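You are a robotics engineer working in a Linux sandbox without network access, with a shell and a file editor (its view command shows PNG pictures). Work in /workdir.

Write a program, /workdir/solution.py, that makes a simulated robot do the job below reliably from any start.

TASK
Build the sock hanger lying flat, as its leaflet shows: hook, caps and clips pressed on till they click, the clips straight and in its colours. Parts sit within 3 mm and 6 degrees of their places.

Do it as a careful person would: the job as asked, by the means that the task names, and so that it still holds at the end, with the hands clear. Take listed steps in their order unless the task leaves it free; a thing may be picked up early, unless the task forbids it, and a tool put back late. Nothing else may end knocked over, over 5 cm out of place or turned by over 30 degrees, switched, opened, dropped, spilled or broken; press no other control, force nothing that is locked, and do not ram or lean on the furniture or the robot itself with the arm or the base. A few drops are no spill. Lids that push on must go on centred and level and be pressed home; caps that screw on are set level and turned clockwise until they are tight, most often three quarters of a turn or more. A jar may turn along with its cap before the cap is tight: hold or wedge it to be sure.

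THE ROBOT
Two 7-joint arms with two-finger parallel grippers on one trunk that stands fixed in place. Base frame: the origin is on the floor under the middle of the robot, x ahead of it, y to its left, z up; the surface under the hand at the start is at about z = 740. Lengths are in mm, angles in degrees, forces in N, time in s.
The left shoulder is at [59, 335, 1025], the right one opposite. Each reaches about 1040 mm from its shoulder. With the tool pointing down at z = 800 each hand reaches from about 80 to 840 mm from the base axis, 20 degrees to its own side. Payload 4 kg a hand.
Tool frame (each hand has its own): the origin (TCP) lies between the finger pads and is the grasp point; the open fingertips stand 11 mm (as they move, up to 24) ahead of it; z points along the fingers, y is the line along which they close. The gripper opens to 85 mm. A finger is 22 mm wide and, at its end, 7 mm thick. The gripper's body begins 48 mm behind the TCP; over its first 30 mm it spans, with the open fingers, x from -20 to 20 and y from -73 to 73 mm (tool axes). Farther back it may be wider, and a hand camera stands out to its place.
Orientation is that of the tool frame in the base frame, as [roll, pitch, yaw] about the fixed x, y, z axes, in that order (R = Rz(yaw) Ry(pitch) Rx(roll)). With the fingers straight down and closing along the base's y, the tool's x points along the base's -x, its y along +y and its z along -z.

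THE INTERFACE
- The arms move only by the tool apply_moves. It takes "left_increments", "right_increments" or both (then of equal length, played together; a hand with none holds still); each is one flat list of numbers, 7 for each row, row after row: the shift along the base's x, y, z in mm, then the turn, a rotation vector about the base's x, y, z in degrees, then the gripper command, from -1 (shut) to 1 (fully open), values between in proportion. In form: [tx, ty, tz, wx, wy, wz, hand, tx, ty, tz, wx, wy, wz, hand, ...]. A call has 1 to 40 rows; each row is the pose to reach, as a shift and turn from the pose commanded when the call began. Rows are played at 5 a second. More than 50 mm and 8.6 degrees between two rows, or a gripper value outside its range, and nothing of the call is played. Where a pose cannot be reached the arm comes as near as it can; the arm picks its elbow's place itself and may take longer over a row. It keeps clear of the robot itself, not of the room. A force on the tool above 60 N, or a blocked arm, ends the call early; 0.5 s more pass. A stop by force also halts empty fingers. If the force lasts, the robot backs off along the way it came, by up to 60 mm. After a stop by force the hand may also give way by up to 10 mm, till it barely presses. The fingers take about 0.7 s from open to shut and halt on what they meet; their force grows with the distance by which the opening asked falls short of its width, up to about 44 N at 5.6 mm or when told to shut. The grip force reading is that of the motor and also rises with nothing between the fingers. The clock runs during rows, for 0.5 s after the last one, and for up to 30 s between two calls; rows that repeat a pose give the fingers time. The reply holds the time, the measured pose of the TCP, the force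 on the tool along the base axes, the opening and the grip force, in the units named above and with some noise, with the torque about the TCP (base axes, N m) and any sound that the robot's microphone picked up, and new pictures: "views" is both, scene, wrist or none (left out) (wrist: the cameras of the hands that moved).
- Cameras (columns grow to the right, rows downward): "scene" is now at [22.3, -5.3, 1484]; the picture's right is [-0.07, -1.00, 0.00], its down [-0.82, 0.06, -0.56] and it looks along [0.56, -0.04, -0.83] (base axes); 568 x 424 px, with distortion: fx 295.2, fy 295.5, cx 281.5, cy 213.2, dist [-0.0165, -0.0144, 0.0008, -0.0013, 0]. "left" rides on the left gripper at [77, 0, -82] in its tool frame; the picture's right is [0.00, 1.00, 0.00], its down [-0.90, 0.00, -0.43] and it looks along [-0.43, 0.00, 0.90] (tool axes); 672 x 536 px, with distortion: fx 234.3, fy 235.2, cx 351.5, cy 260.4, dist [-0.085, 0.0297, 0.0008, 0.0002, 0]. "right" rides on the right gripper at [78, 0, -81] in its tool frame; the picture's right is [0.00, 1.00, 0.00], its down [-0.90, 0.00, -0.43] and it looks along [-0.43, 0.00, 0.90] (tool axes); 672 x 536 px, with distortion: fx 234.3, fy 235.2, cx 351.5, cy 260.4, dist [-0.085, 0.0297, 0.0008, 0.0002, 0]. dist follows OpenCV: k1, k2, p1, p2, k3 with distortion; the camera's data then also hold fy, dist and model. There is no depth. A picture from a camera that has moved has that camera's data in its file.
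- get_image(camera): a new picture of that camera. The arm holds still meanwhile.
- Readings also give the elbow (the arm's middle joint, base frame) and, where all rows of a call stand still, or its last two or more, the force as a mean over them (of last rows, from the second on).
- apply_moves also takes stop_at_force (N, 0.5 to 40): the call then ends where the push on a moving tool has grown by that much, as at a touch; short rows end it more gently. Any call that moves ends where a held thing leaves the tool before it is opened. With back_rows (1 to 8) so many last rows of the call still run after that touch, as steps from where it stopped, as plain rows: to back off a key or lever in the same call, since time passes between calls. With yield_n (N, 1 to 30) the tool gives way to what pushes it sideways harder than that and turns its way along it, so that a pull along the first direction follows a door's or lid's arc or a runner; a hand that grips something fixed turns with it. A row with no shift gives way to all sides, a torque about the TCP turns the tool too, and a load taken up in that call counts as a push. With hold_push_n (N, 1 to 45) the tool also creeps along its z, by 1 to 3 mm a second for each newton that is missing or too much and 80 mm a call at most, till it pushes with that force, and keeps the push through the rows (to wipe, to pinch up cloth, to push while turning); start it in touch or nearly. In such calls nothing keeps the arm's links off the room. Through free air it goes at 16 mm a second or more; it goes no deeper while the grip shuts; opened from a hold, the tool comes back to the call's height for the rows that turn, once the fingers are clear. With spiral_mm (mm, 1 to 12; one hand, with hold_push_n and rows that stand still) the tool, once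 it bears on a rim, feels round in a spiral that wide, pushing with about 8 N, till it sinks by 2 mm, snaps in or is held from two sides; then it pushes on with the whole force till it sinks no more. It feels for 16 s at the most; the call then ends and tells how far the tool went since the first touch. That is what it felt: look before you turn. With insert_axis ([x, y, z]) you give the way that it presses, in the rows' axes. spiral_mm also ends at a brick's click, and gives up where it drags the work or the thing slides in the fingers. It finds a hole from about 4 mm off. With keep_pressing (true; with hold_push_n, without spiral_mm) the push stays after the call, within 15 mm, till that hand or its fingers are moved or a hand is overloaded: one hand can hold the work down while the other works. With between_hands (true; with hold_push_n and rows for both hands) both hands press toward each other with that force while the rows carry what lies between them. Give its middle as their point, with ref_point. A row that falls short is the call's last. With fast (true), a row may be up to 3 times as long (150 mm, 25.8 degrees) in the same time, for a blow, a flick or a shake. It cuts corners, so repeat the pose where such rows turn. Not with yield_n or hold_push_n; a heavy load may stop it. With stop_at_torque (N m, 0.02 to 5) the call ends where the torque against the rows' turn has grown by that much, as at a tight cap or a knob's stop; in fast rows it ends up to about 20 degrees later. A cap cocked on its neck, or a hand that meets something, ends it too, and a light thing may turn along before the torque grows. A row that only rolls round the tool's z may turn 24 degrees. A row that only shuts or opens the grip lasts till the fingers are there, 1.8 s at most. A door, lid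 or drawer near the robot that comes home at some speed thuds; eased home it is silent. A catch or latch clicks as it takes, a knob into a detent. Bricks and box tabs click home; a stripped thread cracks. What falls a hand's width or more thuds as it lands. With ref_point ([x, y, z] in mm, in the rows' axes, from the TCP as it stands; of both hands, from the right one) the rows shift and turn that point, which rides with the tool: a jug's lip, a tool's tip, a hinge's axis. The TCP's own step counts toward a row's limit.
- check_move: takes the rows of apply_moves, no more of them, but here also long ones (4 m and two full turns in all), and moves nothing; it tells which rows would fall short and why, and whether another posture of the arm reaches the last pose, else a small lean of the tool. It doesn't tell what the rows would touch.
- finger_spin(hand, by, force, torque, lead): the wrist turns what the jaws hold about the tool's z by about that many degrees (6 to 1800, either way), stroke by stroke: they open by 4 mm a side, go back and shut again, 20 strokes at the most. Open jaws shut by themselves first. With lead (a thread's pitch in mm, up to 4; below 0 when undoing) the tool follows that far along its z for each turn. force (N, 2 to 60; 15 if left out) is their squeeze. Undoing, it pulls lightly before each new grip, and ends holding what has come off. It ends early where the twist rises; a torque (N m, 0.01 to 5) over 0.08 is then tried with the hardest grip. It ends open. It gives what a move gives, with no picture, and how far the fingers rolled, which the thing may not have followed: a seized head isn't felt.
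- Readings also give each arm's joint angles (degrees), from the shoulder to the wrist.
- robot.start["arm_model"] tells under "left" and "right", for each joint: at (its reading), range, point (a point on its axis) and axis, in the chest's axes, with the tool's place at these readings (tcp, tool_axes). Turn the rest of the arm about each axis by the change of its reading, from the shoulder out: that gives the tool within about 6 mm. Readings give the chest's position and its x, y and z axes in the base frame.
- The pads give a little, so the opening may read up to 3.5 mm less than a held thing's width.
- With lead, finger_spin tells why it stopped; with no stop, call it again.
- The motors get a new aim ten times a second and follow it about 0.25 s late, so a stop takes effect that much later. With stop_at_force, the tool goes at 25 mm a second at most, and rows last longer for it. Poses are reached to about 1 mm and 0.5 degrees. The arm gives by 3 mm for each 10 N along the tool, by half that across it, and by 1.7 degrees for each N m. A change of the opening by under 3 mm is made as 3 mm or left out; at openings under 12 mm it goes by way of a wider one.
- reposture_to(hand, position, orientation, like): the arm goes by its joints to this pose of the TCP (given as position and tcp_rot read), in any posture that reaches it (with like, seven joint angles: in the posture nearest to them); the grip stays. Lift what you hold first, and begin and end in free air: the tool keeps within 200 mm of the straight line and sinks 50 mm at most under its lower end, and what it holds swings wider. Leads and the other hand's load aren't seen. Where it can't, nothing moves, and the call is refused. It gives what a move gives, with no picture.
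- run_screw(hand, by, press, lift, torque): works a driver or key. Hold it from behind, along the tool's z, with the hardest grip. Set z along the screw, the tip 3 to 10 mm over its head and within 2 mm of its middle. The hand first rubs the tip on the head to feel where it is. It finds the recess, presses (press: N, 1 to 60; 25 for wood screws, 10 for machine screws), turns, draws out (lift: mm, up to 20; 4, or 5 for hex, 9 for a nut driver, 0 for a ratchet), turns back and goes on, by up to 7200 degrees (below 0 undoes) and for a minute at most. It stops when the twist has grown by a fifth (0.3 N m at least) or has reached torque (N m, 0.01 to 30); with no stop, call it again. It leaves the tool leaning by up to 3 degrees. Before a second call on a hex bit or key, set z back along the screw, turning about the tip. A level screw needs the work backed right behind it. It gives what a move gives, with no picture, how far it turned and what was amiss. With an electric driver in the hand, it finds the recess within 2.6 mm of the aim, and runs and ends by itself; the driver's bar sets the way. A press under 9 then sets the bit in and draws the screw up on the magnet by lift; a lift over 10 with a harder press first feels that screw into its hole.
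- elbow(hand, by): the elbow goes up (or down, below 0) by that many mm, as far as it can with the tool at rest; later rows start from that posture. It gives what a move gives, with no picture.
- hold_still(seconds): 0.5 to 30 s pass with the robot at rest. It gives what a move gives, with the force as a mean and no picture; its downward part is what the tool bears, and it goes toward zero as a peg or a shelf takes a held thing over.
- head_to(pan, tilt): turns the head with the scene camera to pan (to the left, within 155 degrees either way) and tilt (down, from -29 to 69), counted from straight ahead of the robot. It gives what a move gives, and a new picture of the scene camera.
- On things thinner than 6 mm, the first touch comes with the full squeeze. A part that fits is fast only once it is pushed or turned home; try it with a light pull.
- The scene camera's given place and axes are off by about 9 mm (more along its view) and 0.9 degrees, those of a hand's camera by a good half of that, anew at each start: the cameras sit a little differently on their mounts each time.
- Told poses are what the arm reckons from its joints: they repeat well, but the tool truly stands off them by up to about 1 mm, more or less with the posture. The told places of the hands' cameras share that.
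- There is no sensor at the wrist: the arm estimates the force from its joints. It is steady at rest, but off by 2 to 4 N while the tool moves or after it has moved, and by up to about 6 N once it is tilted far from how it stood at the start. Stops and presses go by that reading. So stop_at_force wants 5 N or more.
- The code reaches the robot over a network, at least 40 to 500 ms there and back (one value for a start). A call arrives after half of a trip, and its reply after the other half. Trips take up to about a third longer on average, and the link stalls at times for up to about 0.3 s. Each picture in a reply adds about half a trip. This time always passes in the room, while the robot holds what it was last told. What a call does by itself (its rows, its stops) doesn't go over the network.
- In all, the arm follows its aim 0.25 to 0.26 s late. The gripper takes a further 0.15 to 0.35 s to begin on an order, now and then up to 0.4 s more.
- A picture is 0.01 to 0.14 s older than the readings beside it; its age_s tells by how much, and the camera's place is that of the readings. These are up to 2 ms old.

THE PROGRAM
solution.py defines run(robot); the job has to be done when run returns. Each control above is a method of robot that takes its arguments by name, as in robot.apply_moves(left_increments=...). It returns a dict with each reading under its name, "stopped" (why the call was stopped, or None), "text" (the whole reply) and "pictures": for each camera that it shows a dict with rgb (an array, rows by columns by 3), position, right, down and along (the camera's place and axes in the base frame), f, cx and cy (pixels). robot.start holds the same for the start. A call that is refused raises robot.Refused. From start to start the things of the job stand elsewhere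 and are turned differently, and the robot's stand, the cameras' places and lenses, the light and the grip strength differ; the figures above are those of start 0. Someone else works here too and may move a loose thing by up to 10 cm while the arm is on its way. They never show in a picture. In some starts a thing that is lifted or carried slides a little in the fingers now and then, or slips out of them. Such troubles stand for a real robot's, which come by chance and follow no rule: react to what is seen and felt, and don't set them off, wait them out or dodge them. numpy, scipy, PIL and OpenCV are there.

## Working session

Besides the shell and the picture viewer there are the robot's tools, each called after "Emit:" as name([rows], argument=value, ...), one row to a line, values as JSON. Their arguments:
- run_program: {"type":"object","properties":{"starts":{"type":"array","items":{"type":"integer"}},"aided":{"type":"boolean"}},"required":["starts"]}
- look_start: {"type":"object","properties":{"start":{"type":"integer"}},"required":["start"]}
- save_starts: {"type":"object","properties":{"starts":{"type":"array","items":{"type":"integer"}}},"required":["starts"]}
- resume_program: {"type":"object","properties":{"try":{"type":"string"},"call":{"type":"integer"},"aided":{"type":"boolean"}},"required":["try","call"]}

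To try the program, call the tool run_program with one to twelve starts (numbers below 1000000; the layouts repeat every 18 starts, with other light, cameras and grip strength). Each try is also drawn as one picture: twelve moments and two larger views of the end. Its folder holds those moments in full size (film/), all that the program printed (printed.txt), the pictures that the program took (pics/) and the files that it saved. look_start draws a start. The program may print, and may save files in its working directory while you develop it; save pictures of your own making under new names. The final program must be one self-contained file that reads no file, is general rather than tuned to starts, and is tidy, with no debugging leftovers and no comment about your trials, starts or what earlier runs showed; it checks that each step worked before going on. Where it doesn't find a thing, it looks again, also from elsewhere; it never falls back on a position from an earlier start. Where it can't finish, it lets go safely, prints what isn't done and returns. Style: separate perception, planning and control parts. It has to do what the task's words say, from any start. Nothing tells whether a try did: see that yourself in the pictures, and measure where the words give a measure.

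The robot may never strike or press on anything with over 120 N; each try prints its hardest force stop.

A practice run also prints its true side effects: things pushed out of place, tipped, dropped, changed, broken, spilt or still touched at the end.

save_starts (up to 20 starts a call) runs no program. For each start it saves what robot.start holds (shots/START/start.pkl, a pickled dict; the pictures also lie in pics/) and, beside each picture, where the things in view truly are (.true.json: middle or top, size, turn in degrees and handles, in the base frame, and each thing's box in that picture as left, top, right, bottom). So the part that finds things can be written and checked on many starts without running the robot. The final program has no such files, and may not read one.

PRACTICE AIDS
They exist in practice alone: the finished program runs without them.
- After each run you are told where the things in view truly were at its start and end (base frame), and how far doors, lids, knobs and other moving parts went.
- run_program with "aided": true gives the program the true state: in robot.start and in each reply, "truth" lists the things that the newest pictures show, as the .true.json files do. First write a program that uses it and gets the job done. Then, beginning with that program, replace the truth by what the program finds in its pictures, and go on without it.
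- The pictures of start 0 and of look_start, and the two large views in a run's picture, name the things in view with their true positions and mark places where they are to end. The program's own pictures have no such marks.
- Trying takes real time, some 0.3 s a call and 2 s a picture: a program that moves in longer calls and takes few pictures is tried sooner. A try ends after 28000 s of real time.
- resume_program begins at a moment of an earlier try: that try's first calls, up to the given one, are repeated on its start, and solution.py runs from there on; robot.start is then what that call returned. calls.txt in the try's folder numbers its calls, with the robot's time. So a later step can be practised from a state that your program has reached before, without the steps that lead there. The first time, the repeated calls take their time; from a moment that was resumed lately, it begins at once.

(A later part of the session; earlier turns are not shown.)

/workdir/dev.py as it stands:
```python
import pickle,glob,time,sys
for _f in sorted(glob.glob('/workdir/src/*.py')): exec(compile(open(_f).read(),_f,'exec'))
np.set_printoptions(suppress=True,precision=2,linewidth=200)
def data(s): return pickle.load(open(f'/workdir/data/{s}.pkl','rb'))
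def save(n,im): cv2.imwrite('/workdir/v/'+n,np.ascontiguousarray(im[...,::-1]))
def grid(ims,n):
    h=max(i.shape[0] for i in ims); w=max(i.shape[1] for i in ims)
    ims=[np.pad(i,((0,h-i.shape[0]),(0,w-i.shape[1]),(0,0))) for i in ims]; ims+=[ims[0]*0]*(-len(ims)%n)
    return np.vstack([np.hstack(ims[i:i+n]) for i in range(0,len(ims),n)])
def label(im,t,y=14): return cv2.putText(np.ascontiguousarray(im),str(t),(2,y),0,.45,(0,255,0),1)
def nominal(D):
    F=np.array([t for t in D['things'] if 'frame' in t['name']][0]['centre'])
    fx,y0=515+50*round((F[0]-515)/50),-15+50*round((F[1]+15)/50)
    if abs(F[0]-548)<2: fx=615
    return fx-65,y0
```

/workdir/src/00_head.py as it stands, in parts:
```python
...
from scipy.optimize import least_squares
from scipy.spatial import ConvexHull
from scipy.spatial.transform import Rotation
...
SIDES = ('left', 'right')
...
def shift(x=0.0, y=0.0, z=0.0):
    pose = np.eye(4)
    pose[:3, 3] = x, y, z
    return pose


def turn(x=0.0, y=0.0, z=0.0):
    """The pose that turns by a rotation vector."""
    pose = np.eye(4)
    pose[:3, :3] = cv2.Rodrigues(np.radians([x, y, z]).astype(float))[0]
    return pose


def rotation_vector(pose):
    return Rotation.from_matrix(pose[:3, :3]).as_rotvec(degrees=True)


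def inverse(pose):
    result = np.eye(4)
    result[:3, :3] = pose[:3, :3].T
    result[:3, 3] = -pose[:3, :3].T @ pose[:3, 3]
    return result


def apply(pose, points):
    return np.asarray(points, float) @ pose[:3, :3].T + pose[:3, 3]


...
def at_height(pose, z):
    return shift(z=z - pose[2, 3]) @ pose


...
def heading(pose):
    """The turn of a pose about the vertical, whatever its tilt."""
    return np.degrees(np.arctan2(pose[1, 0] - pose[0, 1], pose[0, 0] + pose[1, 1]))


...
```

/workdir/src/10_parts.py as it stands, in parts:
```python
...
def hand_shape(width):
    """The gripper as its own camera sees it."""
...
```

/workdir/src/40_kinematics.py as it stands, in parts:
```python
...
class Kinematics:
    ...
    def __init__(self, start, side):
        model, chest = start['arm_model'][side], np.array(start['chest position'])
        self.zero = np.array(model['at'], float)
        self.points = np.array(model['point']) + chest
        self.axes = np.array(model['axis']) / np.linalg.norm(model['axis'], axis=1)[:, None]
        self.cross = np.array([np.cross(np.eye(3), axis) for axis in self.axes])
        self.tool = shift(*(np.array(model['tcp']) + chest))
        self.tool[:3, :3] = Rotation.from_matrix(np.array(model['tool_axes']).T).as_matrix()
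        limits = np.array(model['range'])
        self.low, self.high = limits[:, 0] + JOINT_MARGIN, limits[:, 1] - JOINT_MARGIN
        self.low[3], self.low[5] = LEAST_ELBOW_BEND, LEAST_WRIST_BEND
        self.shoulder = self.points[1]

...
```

View /workdir/v/a.png

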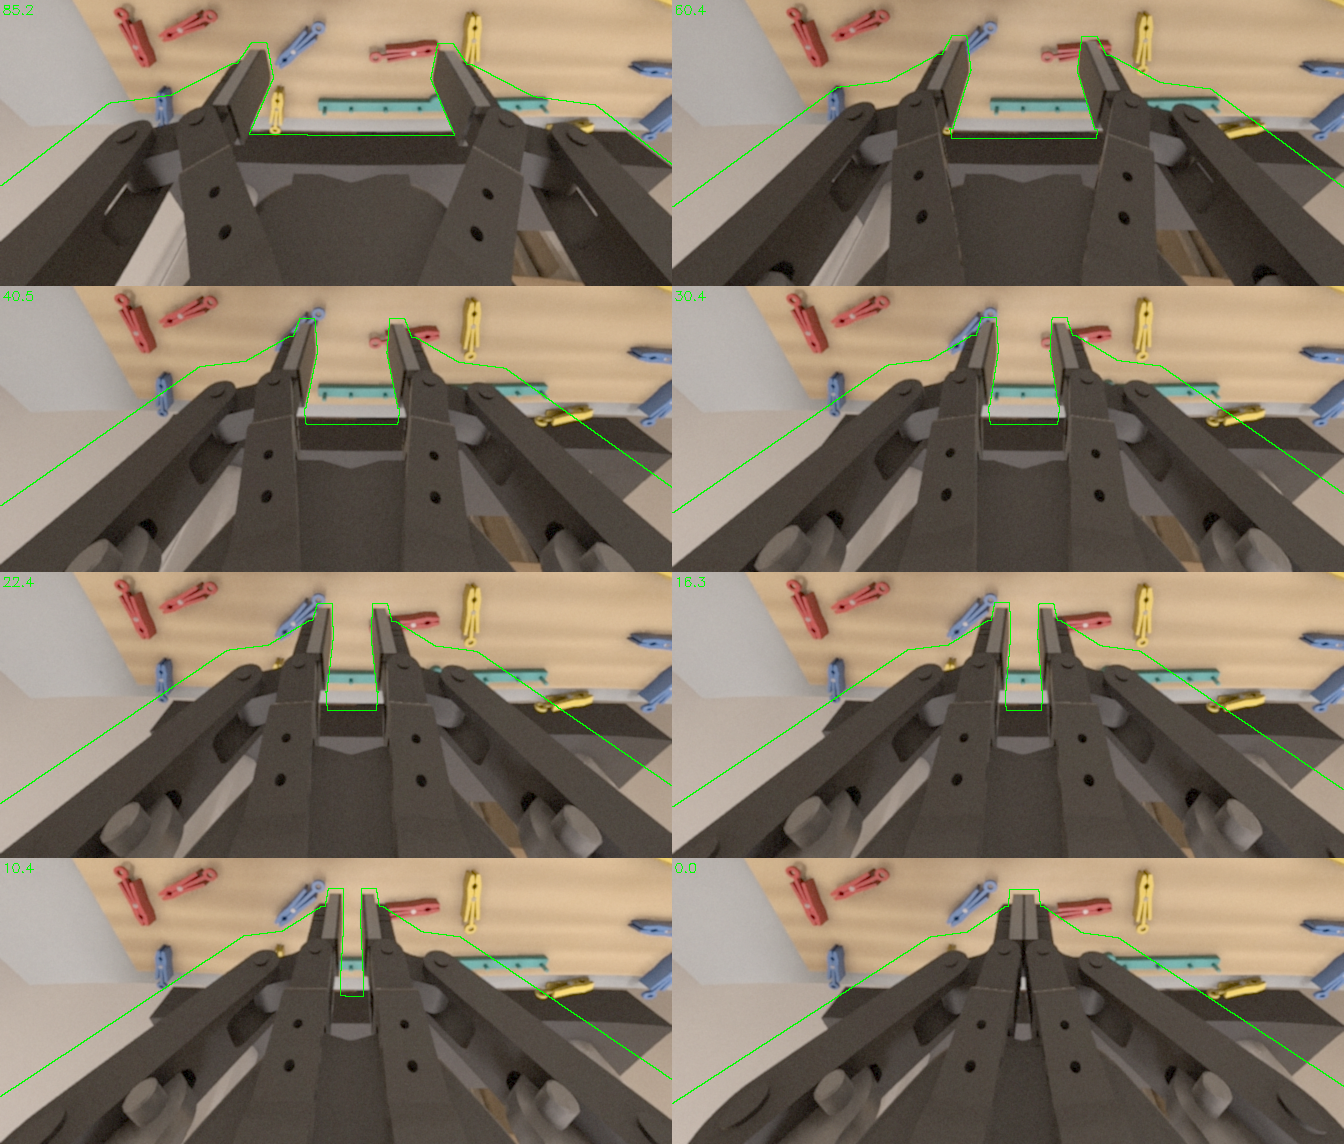

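```bash
cd /workdir; cat > src/20_view.py <<'E'


# ======================================================================================
# Perception: pictures, colours and outlines
# ======================================================================================

WOOD_TINT = np.array([0.20, 0.0, -0.35])  # log of the board's red and blue over its green
CONTRASTS = {  # the mix of red, green and blue in which a colour stands out from its surroundings
    'red': (1.0, -1.2, 0.0), 'yellow': (0.0, 0.75, -1.0), 'blue': (-0.8, 0.0, 1.0), 'teal': (-1.0, 1.0, 0.0),
    'white': (0.0, 0.0, 0.7), 'black': (-0.4, -0.5, 0.0)}


def ramp(value, middle, width):
    return np.clip((value - middle) / width + 0.5, 0, 1)


def sample(image, pixels):
    pixels = np.asarray(pixels, np.float32)
    return cv2.remap(image, pixels[..., 0], pixels[..., 1], cv2.INTER_LINEAR, borderMode=cv2.BORDER_REPLICATE)


def grown(mask, by):
    kernel = cv2.getStructuringElement(cv2.MORPH_ELLIPSE, (2 * abs(by) + 1,) * 2)
    return (cv2.dilate if by > 0 else cv2.erode)(mask.astype(np.uint8), kernel) > 0


@dataclass
class Camera:
    """What is learnt about a hand's camera: how it really sits, and its colour cast."""
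    mount: np.ndarray = field(default_factory=lambda: np.eye(4))
    cast: np.ndarray = field(default_factory=lambda: np.zeros(3))
    calibrated: bool = False


class View:
    """A hand camera's picture, with the lens and the hand that took it."""

    def __init__(self, picture, camera, tool, width):
        self.rgb, self.camera, self.tool, self.width = np.asarray(picture['rgb']), camera, tool, width
        axes = np.array([picture['right'], picture['down'], picture['along']], float).T
        self.told = shift(*picture['position'])
        self.told[:3, :3] = Rotation.from_matrix(axes).as_matrix()
        self.lens = np.array([[picture['f'], 0, picture['cx']],
                              [0, picture.get('fy', picture['f']), picture['cy']], [0, 0, 1]], float)
        self.distortion = np.array(picture.get('dist', np.zeros(5)), float)
        self.known = {}

    @property
    def pose(self):
        return self.told @ self.camera.mount

    def project(self, local):
        """The pixels of points given in the camera's own axes."""
        x, y = np.moveaxis(local[..., :2] / np.maximum(local[..., 2:], 1.0), -1, 0)
        k1, k2, p1, p2, k3 = self.distortion
        square = np.minimum(x * x + y * y, 4.0)
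        radial = 1 + square * (k1 + square * (k2 + square * k3))
        bent = np.stack([x * radial + 2 * p1 * x * y + p2 * (square + 2 * x * x),
                         y * radial + 2 * p2 * x * y + p1 * (square + 2 * y * y)], -1)
        return np.clip(bent * np.diag(self.lens)[:2] + self.lens[:2, 2], -3000, 3000)

    def pixels(self, points):
        return self.project(apply(inverse(self.pose), points))

    def rays(self, pixels):
        plane = cv2.undistortPointsIter(np.array(pixels, float).reshape(-1, 1, 2), self.lens, self.distortion,
                                        None, None, (3, 12, 1e-6)).reshape(-1, 2)
        return np.c_[plane, np.ones(len(plane))]

    def on_level(self, pixels, z):
        """The points at height z that are seen at these pixels."""
        rays = self.rays(pixels) @ self.pose[:3, :3].T
        return self.pose[:3, 3] + rays * (z - self.pose[2, 3]) / np.minimum(rays[:, 2:], -0.05)

    def draw(self, shape, local, zoom=1):
        """A shape's mask at a pose in the camera's axes, and its top left pixel; zoomed masks are cropped."""
        corners = self.project(apply(local, np.vstack(shape)))
        size = np.array(self.rgb.shape[1::-1])
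        low = np.clip(np.floor(corners.min(0)) - 2, -4, size) if zoom > 1 else np.zeros(2)
        high = np.clip(np.ceil(corners.max(0)) + 3, low + 1, size + 4) if zoom > 1 else size
        mask = np.zeros((zoom * (high - low)).astype(int)[::-1], np.uint8)
        corners = np.round((corners - low) * zoom * 16).astype(np.int32)
        for solid in np.split(corners, np.cumsum([len(solid) for solid in shape])[:-1]):
            cv2.fillConvexPoly(mask, cv2.convexHull(solid), 1, cv2.LINE_8, 4)
        return mask, low

    def mask(self, shape, pose):
        return self.draw(shape, inverse(self.pose) @ pose)[0] > 0

    def outline(self, shape, local):
        """Points on a shape's outline: their pixels, outward normals and places on the shape."""
        zoom, span = 4, 6
        mask, corner = self.draw(shape, local, zoom)
        loops = [loop[:, 0] / zoom + corner for loop in cv2.findContours(mask, cv2.RETR_LIST, cv2.CHAIN_APPROX_NONE)[0]
                 if len(loop) > 5 * span]
        if not loops:
            return np.zeros((0, 2)), np.zeros((0, 2)), np.zeros((0, 3))
        pixels = np.vstack([(sum(np.roll(loop, i, 0) for i in range(-2, 3)) / 5)[::span] for loop in loops])
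        along = np.vstack([(np.roll(loop, -span, 0) - np.roll(loop, span, 0))[::span] for loop in loops])
        normals = along[:, ::-1] * [-1, 1] / (np.linalg.norm(along, axis=1)[:, None] + 1e-9)
        corners = apply(local, np.vstack(shape))
        depths = corners[cKDTree(self.project(corners)).query(pixels)[1], 2:]
        return pixels, normals, apply(inverse(local), self.rays(pixels) * depths)

    def remembered(self, name, compute):
        key = name, self.camera.calibrated, self.camera.cast.tobytes()
        if key not in self.known:
            self.known[key] = compute()
        return self.known[key]

    @property
    def clear(self):
        """The pixels that the hand doesn't hide."""
        def compute():
            clear = ~grown(self.mask(hand_shape(self.width), self.tool), 1 if self.camera.calibrated else 24)
            clear[[0, 1, -2, -1]] = clear[:, [0, 1, -2, -1]] = False
            return clear.astype(np.uint8)
        return self.remembered('clear', compute)

    @property
    def logs(self):
        """The log of red, green and blue, without the camera's cast."""
        return self.remembered('logs', lambda: np.log(cv2.GaussianBlur(self.rgb.astype(np.float32), (0, 0), 0.7) + 8)
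                               - self.camera.cast.astype(np.float32))

    def matte(self, colour):
        """How surely each pixel has a colour, from 0 to 1."""
        def compute():
            light = self.logs[..., 1]
            red, blue = self.logs[..., 0] - light, self.logs[..., 2] - light
            if colour in ('white', 'black'):
                small = cv2.resize(light * 40, None, fx=0.25, fy=0.25, interpolation=cv2.INTER_AREA).astype(np.uint8)
                light = light - cv2.resize(cv2.medianBlur(small, 21), light.shape[::-1]) / np.float32(40)
            return {
                'red': lambda: ramp(red + 0.35 * blue, 0.33, 0.2),
                'yellow': lambda: np.minimum(ramp(-blue - 1.5 * red, 0.25, 0.2), ramp(red, 0.0, 0.06)),
                'blue': lambda: ramp(blue - 0.4 * red, 0.12, 0.14),
                'teal': lambda: np.minimum(ramp(-red, 0.13, 0.16), ramp(-blue - 0.3 * red, 0.0, 0.06)),
                'wood': lambda: np.minimum(ramp(-blue, 0.235, 0.08), ramp(0.32, red, 0.04)),
                'neutral': lambda: np.minimum(ramp(0.21, np.abs(blue), 0.08), ramp(0.2, np.abs(red), 0.08)),
                'white': lambda: np.minimum(self.matte('neutral'), ramp(light, 0.1, 0.1)),
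                'black': lambda: np.minimum(ramp(0.26, np.maximum(abs(red), abs(blue)), 0.1), ramp(-light, 0.45, 0.2)),
            }[colour]().astype(np.float32)
        return self.remembered(colour, compute)

    def contrast(self, colour):
        def compute():
            light = cv2.GaussianBlur(self.rgb[..., 1].astype(np.float32), (0, 0), 15) + 20
            return np.exp(self.logs) @ np.float32(CONTRASTS[colour]) / light
        return self.remembered(colour + ' contrast', compute)

    def edges(self, colour, pixels, normals, reach):
        """How far out along each normal the edge of a thing of this colour lies, and how plain it is."""
        steps = np.arange(-2 * reach - 4, 2 * reach + 5) / 2
        lines = pixels[:, None] + normals[:, None] * steps[:, None]
        if colour == 'grey':
            profile = sample(self.logs, lines)
            drop = np.linalg.norm(profile[:, :-4] - profile[:, 4:], axis=2) * 2
        else:
            profile = sample(self.matte(colour) if reach > 2 and colour not in ('white', 'black')
                             else self.contrast(colour), lines)
            drop = (profile[:, :-4] - profile[:, 4:] + profile[:, 1:-3] - profile[:, 3:-1]) * 1.5
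        steps, rows = steps[2:-2], np.arange(len(pixels))
        best = np.argmax((drop * np.exp(-0.5 * (steps / reach) ** 2))[:, 1:-1], axis=1) + 1
        for _ in range(2):
            best = np.clip(best + np.argmax([drop[rows, best + i] for i in (-1, 0, 1)], 0) - 1, 1, len(steps) - 2)
        before, peak, after = (drop[rows, best + i] for i in (-1, 0, 1))
        offsets = steps[best] + np.clip((before - after) / np.minimum(before - 2 * peak + after, -1e-6), -1, 1) / 4
        return offsets, ramp(peak, 0.16, 0.2)

    def shows(self, pixels, normals, hidden=None):
        """Which outline points have a free view to both sides."""
        clear = self.clear if hidden is None else self.clear * ~hidden
        return sample(clear, pixels[:, None] + normals[:, None] * np.array([-1.5, 2.5])[:, None]).min(1) > 0


def align(views, shape, colour, local_pose, spread, reaches, hidden=None):
    """Finds the parameters at which a shape's outline lies on the edges in the pictures.

    local_pose(parameters, view) is the shape's pose in that camera's axes, spread tells how far from zero each
    parameter may be, and reaches how many pixels each pass searches. Also returns the share of the outline found.
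    """
    spread = np.asarray(spread, float)
    parameters, found = np.zeros(len(spread)), 0.0
    for reach in reaches:
        slopes, offsets, weights = [], [], []
        for view in views:
            local = local_pose(parameters, view)
            pixels, normals, points = view.outline(shape, local)
            shown = view.shows(pixels, normals, hidden) if len(pixels) else np.zeros(0, bool)
            if shown.sum() < 8:
                continue
            pixels, normals, points = pixels[shown], normals[shown], points[shown]
            offset, weight = view.edges(colour, pixels, normals, reach)
            base = view.project(apply(local, points))
            slopes.append(np.transpose([
                ((view.project(apply(local_pose(parameters + step, view), points)) - base) * normals).sum(1) / 0.05
                for step in np.eye(len(spread)) * 0.05]))
            offsets.append(offset)
            weights.append(weight)
        if not slopes:
            return parameters, 0.0
        slopes, offsets, weights = np.vstack(slopes), np.hstack(offsets), np.hstack(weights)
        step = np.zeros(len(spread))
        for scale in np.array([1.0, 0.5, 0.3, 0.25, 0.25]) * reach:
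            trust = weights / (1 + ((offsets - slopes @ step) / scale) ** 2)
            step = np.linalg.solve(slopes.T @ (slopes * trust[:, None]) + np.diag(spread ** -2.0),
                                   slopes.T @ (trust * offsets) - parameters / spread ** 2)
        parameters = parameters + step
        found = float(np.mean(weights * np.exp(-0.5 * (offsets - slopes @ step) ** 2)))
    return parameters, found


def fit(view, shape, colour, pose, pivot, spread, reaches, hidden=None):
    """Shifts and turns a pose onto the picture. The six spreads are along and about the pivot's axes."""
    free = np.flatnonzero(spread)

    def posed(parameters):
        motion = np.zeros(6)
        motion[free] = parameters
        return pivot @ shift(*motion[:3]) @ turn(*motion[3:]) @ inverse(pivot) @ pose

    parameters, found = align([view], shape, colour, lambda parameters, view: inverse(view.pose) @ posed(parameters),
                              np.array(spread)[free], reaches, hidden)
    return posed(parameters), found


def calibrate(views, frame):
    """Finds how a camera really sits on its hand from its views of the frame, and with that the frame's pose."""
    camera, first = views[0].camera, views[0].camera.mount

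    def posed(parameters):
        return (first @ shift(*parameters[:3]) @ turn(*parameters[3:6]),
                frame @ shift(*parameters[6:9]) @ turn(z=parameters[9]))

    def local_pose(parameters, view):
        mount, pose = posed(parameters)
        return inverse(view.told @ mount) @ pose

    parameters, found = align(views, FRAME_FACE, 'white', local_pose, [8, 8, 8, 1, 1, 1, 20, 20, 8, 5],
                              [20, 14, 10, 6, 4, 2, 2])
    camera.mount, frame = posed(parameters)
    return frame, found
E
sed -i 's/from scipy.spatial import ConvexHull/from scipy.spatial import ConvexHull, cKDTree/; /least_squares/d' src/00_head.py
cat >> dev.py <<'E'
def true_pose(t):
    k=t['name'].split()[-1]; c=(np.min(HULLS[k],0)+np.max(HULLS[k],0))/2
    return shift(*t['centre'])@turn(z=t['yaw']+90)@shift(*-c)
def cast_of(D,side):
    bx,y0=nominal(D); X,Y=np.meshgrid(np.arange(-150,150,5)+bx,np.arange(-420,420,5)+y0); B=np.stack([X,Y,X*0+749],-1)
    p=[p for p in D['pics'] if p['side']==side and p['tag']=='cal'][1]; v=View(p,Camera(),p['tool'],p['width']); uv=v.pixels(B)
    l=sample(v.logs,uv)[sample(v.clear,uv)>0]; return np.median(l-l[:,1:2],0)-WOOD_TINT
def overlay(v,shape,pose,im=None,z=1,col=(0,255,0),colour=None):
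    if im is None: im=cv2.resize(v.rgb,None,fx=z,fy=z,interpolation=cv2.INTER_CUBIC)
    px,n,_=v.outline(shape,inverse(v.pose)@pose)
    for q in (px+.5)*z-.5:
        x,y=np.round(q).astype(int)
        if 0<=x<im.shape[1] and 0<=y<im.shape[0]: im[y,x]=col
    return im
E
cat > t_cal.py <<'E'
from dev import *
out={}
for s in range(18):
    D=data(s); t=[t for t in D['things'] if 'frame' in t['name']][0]; F=at_height(true_pose(t),749)
    for side in SIDES:
        cam=Camera(cast=cast_of(D,side)); vs=[View(p,cam,p['tool'],p['width']) for p in D['pics'] if p['side']==side and p['tag']=='cal']
        t0=time.time(); G,found=calibrate(vs,F); cam.calibrated=True; dt=time.time()-t0
        e=[]
        for v in vs:
            H,f=fit(v,FRAME_FACE,'white',G,G,[3,3,3,0,0,2],[2,2]); e.append((inverse(G)@H)[:3,3])
        print(s,side[0],len(vs),cam.mount[:3,3],rotation_vector(cam.mount),'frame',(inverse(F)@G)[:3,3],round(heading(inverse(F)@G),2),'found %.2f'%found,'views',np.abs(e).max(0),'%.1fs'%dt)
        out[s,side]=cam.mount,cam.cast,G
pickle.dump(out,open('data/cal.pkl','wb'))
E
python3 t_cal.py
```

```text
0 l 5 [ 1.25 -0.74  2.45] [ 0.02  0.08 -0.74] frame [ 1.91 -0.71 -0.63] 0.52 found 0.74 views [0.08 0.48 2.1 ] 0.4s
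0 r 5 [ 0.46  7.2  -5.2 ] [0.43 0.37 1.36] frame [ 0.73 -0.2  -1.69] -0.86 found 0.73 views [0.09 1.06 1.87] 0.3s
1 l 5 [-0.84  1.04  8.73] [ 0.24  0.32 -0.39] frame [ 0.86  0.9  -0.52] -0.11 found 0.71 views [0.09 0.49 2.27] 0.3s
1 r 5 [-6.3  -3.74 -1.36] [-0.26 -0.43  0.51] frame [ 0.64  0.21 -0.92] -0.94 found 0.71 views [0.17 0.61 1.56] 0.3s
2 l 5 [-1.95 -3.16 11.84] [-0.15  0.09 -0.4 ] frame [ 1.52 -0.23 -1.65] 0.38 found 0.72 views [0.08 0.36 2.68] 0.3s
2 r 5 [ 2.15 -3.14 -3.54] [ 0.15  0.31 -0.54] frame [ 1.81  0.25 -0.3 ] -0.07 found 0.74 views [0.15 0.64 2.22] 0.3s
3 l 5 [2.03 1.02 6.5 ] [-0.07  0.43 -0.69] frame [ 1.36  0.29 -2.25] 0.9 found 0.74 views [0.09 0.3  3.02] 0.3s
3 r 5 [-3.42  1.84 12.63] [-0.17 -0.42  0.33] frame [ 0.36  0.34 -0.55] -0.57 found 0.71 views [0.2  0.49 2.58] 0.3s
4 l 5 [-6.54  0.11  0.86] [ 0.24  0.76 -0.68] frame [ 0.18 -1.14 -0.17] 0.92 found 0.70 views [0.23 0.66 2.34] 0.3s
4 r 5 [-2.99  0.98 12.84] [-0.26 -0.32  0.57] frame [ 0.87 -0.52 -2.61] -0.54 found 0.70 views [0.1  0.52 2.55] 0.3s
5 l 5 [ 0.27 -3.06 11.97] [ 0.36  0.17 -0.67] frame [ 1.82 -1.12 -2.11] 1.15 found 0.70 views [0.2  0.43 2.59] 0.3s
5 r 5 [-4.71 -3.46  9.72] [-0.42  0.44  0.34] frame [ 1.92 -1.76  0.5 ] -0.62 found 0.71 views [0.28 0.79 2.67] 0.3s
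6 l 5 [ 0.84 -3.4   9.58] [-0.06  0.63 -0.91] frame [1.   0.23 0.08] 0.76 found 0.70 views [0.21 0.63 1.59] 0.3s
6 r 5 [0.4  2.69 7.26] [-0.39 -0.05  1.74] frame [ 1.93  0.33 -4.27] -1.6 found 0.71 views [0.22 0.6  2.5 ] 0.3s
7 l 5 [-0.96 -4.03  7.73] [-0.16  0.3  -1.66] frame [ 0.64 -0.54 -3.37] 1.11 found 0.70 views [0.19 0.45 2.19] 0.3s
7 r 5 [ 1.24 -0.29  4.54] [ 0.22 -0.74  1.59] frame [ 1.24  0.05 -2.34] -1.37 found 0.71 views [0.18 0.17 2.07] 0.3s
8 l 5 [0.81 3.8  2.25] [ 0.08  0.13 -0.54] frame [ 0.96 -0.81 -2.54] 0.94 found 0.73 views [0.11 0.55 2.2 ] 0.3s
8 r 5 [4.39 0.69 5.12] [ 0.13 -0.11  0.81] frame [-0.04 -0.88 -1.67] -0.5 found 0.71 views [0.16 0.59 1.97] 0.3s
9 l 5 [ 1.58 -2.87 -8.59] [ 0.26 -0.16  0.55] frame [ 0.42  0.72 -1.45] -0.27 found 0.73 views [0.13 0.75 1.28] 0.3s
9 r 5 [-2.54 -0.48  9.25] [-0.09 -0.22  0.65] frame [ 0.46  0.02 -0.55] -0.18 found 0.72 views [0.14 0.81 2.92] 0.3s
10 l 5 [5.38 1.73 6.88] [ 0.28  0.17 -0.87] frame [ 0.65 -0.67 -1.36] 0.71 found 0.74 views [0.12 0.54 3.21] 0.3s
10 r 5 [ 1.35  1.86 -1.57] [ 0.14 -0.18  0.14] frame [0.5  0.52 0.18] -0.09 found 0.72 views [0.29 0.65 2.21] 0.3s
11 l 5 [ 2.31 -9.1  17.12] [ 0.52  0.74 -4.36] frame [ 1.75 -1.85 -5.9 ] 4.06 found 0.70 views [0.24 1.12 1.99] 0.3s
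11 r 5 [ 0.38 -7.19 -3.98] [ 0.42 -0.4   0.73] frame [ 1.09 -0.11  0.34] -0.77 found 0.71 views [0.11 0.58 1.6 ] 0.3s
12 l 5 [-2.4  -2.43  2.44] [-0.43 -0.12 -2.19] frame [ 2.59 -0.24 -4.99] 1.3 found 0.73 views [0.19 0.61 2.86] 0.3s
12 r 5 [0.32 0.84 3.82] [0.07 0.46 1.08] frame [ 1.7   1.2  -1.64] -1.25 found 0.74 views [0.07 0.4  1.56] 0.3s
13 l 5 [ 3.32 -1.08 -3.18] [-0.12 -0.45  0.39] frame [1.43 0.05 0.28] -0.59 found 0.72 views [0.13 0.24 2.2 ] 0.4s
13 r 5 [-2.12 -0.83 11.28] [-0.41 -0.12  1.24] frame [ 1.49  0.55 -2.47] -1.78 found 0.71 views [0.23 0.67 2.25] 0.3s
14 l 5 [ 3.32  1.64 -0.48] [ 0.76 -0.14 -0.5 ] frame [0.49 0.24 0.67] 0.26 found 0.74 views [0.2  0.55 3.05] 0.3s
14 r 5 [-1.05 -5.86 10.  ] [-0.39  0.14  0.68] frame [ 0.28  0.58 -2.21] -1.38 found 0.74 views [0.2  0.27 3.08] 0.3s
15 l 5 [-2.61 -3.86  1.37] [-0.35  0.23  0.07] frame [ 2.35 -0.66 -2.58] 0.39 found 0.75 views [0.18 0.69 3.17] 0.3s
15 r 5 [-2.37 -0.94 -0.79] [-0.33 -0.71  0.44] frame [ 0.    0.12 -1.5 ] -0.12 found 0.73 views [0.1  0.8  2.13] 0.3s
16 l 5 [ 2.33 -3.44 13.36] [-0.12 -0.1  -0.51] frame [-0.68 -1.4  -2.25] 0.82 found 0.70 views [0.37 0.35 2.58] 0.3s
16 r 5 [-1.37  2.91  1.32] [ 0.3  -0.11  1.37] frame [ 0.15 -0.36 -2.95] -0.73 found 0.75 views [0.19 1.05 3.29] 0.3s
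17 l 5 [-9.52 -4.34 13.32] [-0.08 -0.22 -1.06] frame [ 1.59 -0.32 -1.52] 0.71 found 0.71 views [0.12 0.37 3.01] 0.3s
17 r 5 [-1.35  0.43 11.12] [ 0.2  -0.47  1.05] frame [ 2.    0.39 -3.79] -1.43 found 0.70 views [0.16 0.36 2.16] 0.3s
```

```bash
cd /workdir && ls && wc -l src/* && cat src/00_head.py src/10_parts.py
```

```text
ba.py
base.py
cal0.pkl
cam.py
data
dev.py
dev_data.py
kin_test.py
lg
ortho.py
pics
runs
shots
show_true.py
solution.py
src
start0
t_cal.py
v
   85 src/00_head.py
  134 src/10_parts.py
  243 src/20_view.py
  137 src/40_kinematics.py
   72 src/60_arm.py
  671 total
"""Builds the sock hanger that the leaflet shows, with the two hand cameras as the only eyes.

Lengths are in mm, angles in degrees, forces in N. A pose is a 4 x 4 matrix.
"""
import itertools
from dataclasses import dataclass, field

import cv2
import numpy as np
from scipy.spatial import ConvexHull, cKDTree
from scipy.spatial.transform import Rotation


# ======================================================================================
# Geometry
# ======================================================================================

SIDES = ('left', 'right')
UP = np.array([0.0, 0.0, 1.0])


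def shift(x=0.0, y=0.0, z=0.0):
    pose = np.eye(4)
    pose[:3, 3] = x, y, z
    return pose


def turn(x=0.0, y=0.0, z=0.0):
    """The pose that turns by a rotation vector."""
    pose = np.eye(4)
    pose[:3, :3] = cv2.Rodrigues(np.radians([x, y, z]).astype(float))[0]
    return pose


def rotation_vector(pose):
    return Rotation.from_matrix(pose[:3, :3]).as_rotvec(degrees=True)


def inverse(pose):
    result = np.eye(4)
    result[:3, :3] = pose[:3, :3].T
    result[:3, 3] = -pose[:3, :3].T @ pose[:3, 3]
    return result


def apply(pose, points):
    return np.asarray(points, float) @ pose[:3, :3].T + pose[:3, 3]


def place_of(pose):
    return pose[:3, 3].copy()


def at_height(pose, z):
    return shift(z=z - pose[2, 3]) @ pose


def turned_about(pose, point, vector):
    return shift(*point) @ turn(*vector) @ shift(*-np.asarray(point)) @ pose


def heading(pose):
    """The turn of a pose about the vertical, whatever its tilt."""
    return np.degrees(np.arctan2(pose[1, 0] - pose[0, 1], pose[0, 0] + pose[1, 1]))


def wrap(angle):
    return (angle + 180.0) % 360.0 - 180.0


def distance(a, b):
    """The level distance between two poses."""
    return float(np.hypot(*(a[:2, 3] - b[:2, 3])))


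DOWN = turn(x=180)


def tool_axes(yaw=0.0, pitch=0.0, roll=0.0):
    """Fingers down, the camera toward yaw; pitch leans the fingertips toward the camera's side."""
    return turn(z=yaw) @ turn(y=-pitch) @ turn(x=roll) @ DOWN


class Trouble(Exception):
    """A step did not go as planned."""


# ======================================================================================
# The kit. A part's x points toward the hook's end of the finished hanger, its z up from
# its underside. A shape is a list of convex solids, each given by its corners.
# ======================================================================================

def prism(outline, bottom, top):
    return [np.array([[x, y, z] for z in {bottom, top} for x, y in outline], float)]


def box(x0, x1, y0, y1, bottom, top):
    return prism(list(itertools.product((x0, x1), (y0, y1))), bottom, top)


def arc(x, y, radius, angles):
    return [(x + radius * np.cos(a), y + radius * np.sin(a)) for a in np.radians(angles)]


def disc(x, y, radius, bottom, top):
    return prism(arc(x, y, radius, np.arange(0, 360, 15)), bottom, top)


def ring(x, y, inner, outer, bottom, top, first=0.0, last=360.0):
    angles = np.linspace(first, last, 19)
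    return [prism(arc(x, y, inner, pair) + arc(x, y, outer, pair), bottom, top)[0]
            for pair in zip(angles, angles[1:])]


def beam(start, end, width, bottom, top):
    """A straight strip in short lengths, so that it can bend with the lens."""
    start, end = np.array(start, float), np.array(end, float)
    length = np.linalg.norm(end - start)
    across = np.array([start[1] - end[1], end[0] - start[0]]) * width / 2 / length
    stations = np.linspace(start, end, int(length // 25) + 2)
    return [prism([a - across, a + across, b - across, b + across], bottom, top)[0]
            for a, b in zip(stations, stations[1:])]


def mirrored(shape):
    return shape + [solid * [1, -1, 1] for solid in shape]


RAIL_HEIGHT = 10.0
CLIP_PINS = np.linspace(350, -350, 6) / 3  # along a rail, from left to right
END_PINS = (152.0, -152.0)
SHORT_PIN_TOP, END_PIN_TOP = 18.0, 23.0
APEX = 48.0
RAIL_SPACING = 96.0
CAP_SEAT = 15.0
CLIP_COLOURS = ('red', 'yellow', 'blue')


def rail(bottom):
    return beam((0, -160), (0, 160), 18, bottom, RAIL_HEIGHT)


def triangle(bottom):
    struts = mirrored(beam((0, 150), (APEX, 0), 12, bottom, RAIL_HEIGHT))
    return rail(bottom) + struts + disc(APEX, 0, 12, bottom, RAIL_HEIGHT)


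RAIL_PINS = ([disc(0, y, 3, RAIL_HEIGHT, SHORT_PIN_TOP)[0] for y in CLIP_PINS]
             + [disc(0, y, 3, RAIL_HEIGHT, END_PIN_TOP)[0] for y in END_PINS])
FRAME_FACE = triangle(RAIL_HEIGHT)
SHAPES = {
    'frame': triangle(0) + RAIL_PINS + disc(APEX, 0, 3, RAIL_HEIGHT, SHORT_PIN_TOP),
    'bar': rail(0) + disc(9, 0, 9, 0, RAIL_HEIGHT) + RAIL_PINS,
    'hook': (ring(0, 0, 3.4, 7.5, 10, 14) + box(5, 15, -4, 4, 10, 14) + box(14.5, 33, -6, 6, 0, 14)
             + ring(52, 0, 17.7, 25.8, 0, 14, -180, 100)),
    'link': (ring(48, 0, 3.4, 9, 0, 4.5) + ring(-48, 0, 3.4, 9, 0, 4.5) + beam((-43, 0), (43, 0), 12, 0, 4.5)
             + box(-24, 24, -5.5, 5.5, 4.5, 13)),
    'clip': (ring(0, 0, 3.4, 7.5, 10, 14) + box(-44, -5, -2.2, 2.2, 10, 14)
             + prism([(-75, -5.3), (-75, 5.3), (-60.5, -7.9), (-60.5, 7.9), (-44, -7.2), (-44, 7.2)], 0, 14)
             + prism([(-44, -7.2), (-44, 7.2), (-13, -9.3), (-13, 9.3)], 0, 14)),
    'cap': disc(0, 0, 8, 0, 11),
}
HULLS = {kind: (corners := np.vstack(shape))[ConvexHull(corners).vertices] for kind, shape in SHAPES.items()}
MIDDLES = {'frame': (10, 0, 5), 'bar': (0, 0, 5), 'hook': (44, 0, 7), 'link': (0, 0, 5),
           'clip': (-42, 0, 7), 'cap': (0, 0, 6)}
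RESTS = {  # the turns after which a part lies still; the first is the right way up
    'frame': [turn()],
    'bar': [turn(), turn(x=90), turn(x=-90)],
    'hook': [turn(), turn(x=180)],
    'link': [turn(), turn(x=111), turn(x=-111), turn(x=180)],
    'clip': [turn(), turn(x=90), turn(x=-90), turn(x=180)],
    'cap': [turn(), turn(y=90), turn(x=180)],
}


def lying(kind, rest, x, y, yaw, level):
    """The pose of a part that lies on a level surface with its middle over x, y."""
    pose = turn(z=yaw) @ RESTS[kind][rest] @ shift(*-np.array(MIDDLES[kind], float))
    return shift(x, y, level - apply(pose, HULLS[kind])[:, 2].min()) @ pose


@dataclass(eq=False)
class Part:
    kind: str
    colour: str
    pose: np.ndarray
    rest: int = 0  # which of RESTS it lies in
    level: bool = True  # False where it may lean on the board's edge
    score: float = 0.0
    handled: int = 0

    @property
    def middle(self):
        return apply(self.pose, MIDDLES[self.kind])

    @property
    def yaw(self):
        return heading(self.pose @ inverse(RESTS[self.kind][self.rest]))

    @property
    def name(self):
        return f'{self.colour} {self.kind}'


def finger_reach(width):
    """How far the fingertips stand ahead of the grasp point."""
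    return 24 - 57 + np.sqrt(57 ** 2 - (width / 2 - 6) ** 2)


def hand_shape(width):
    """The gripper as its own camera sees it."""
    half, tip = width / 2, finger_reach(width)
    finger = (box(-11, 11, half, half + 7.5, tip - 38, tip)
              + [np.array([[x, y, z] for x in (-12, 12)
                           for y, z in ((half + 2, tip - 18), (half + 9, tip - 18), (half + 2, tip - 45),
                                        (half + 30, tip - 45), (half + 30, tip - 56))])]
              + [np.array([[x, y, z] for x in (-20, 20)
                           for y, z in ((half, tip - 41), (half + 32, tip - 48), (6, -85), (75, -85))])])
    return mirrored(finger) + box(-20, 20, -40, 40, -85, -47)
```

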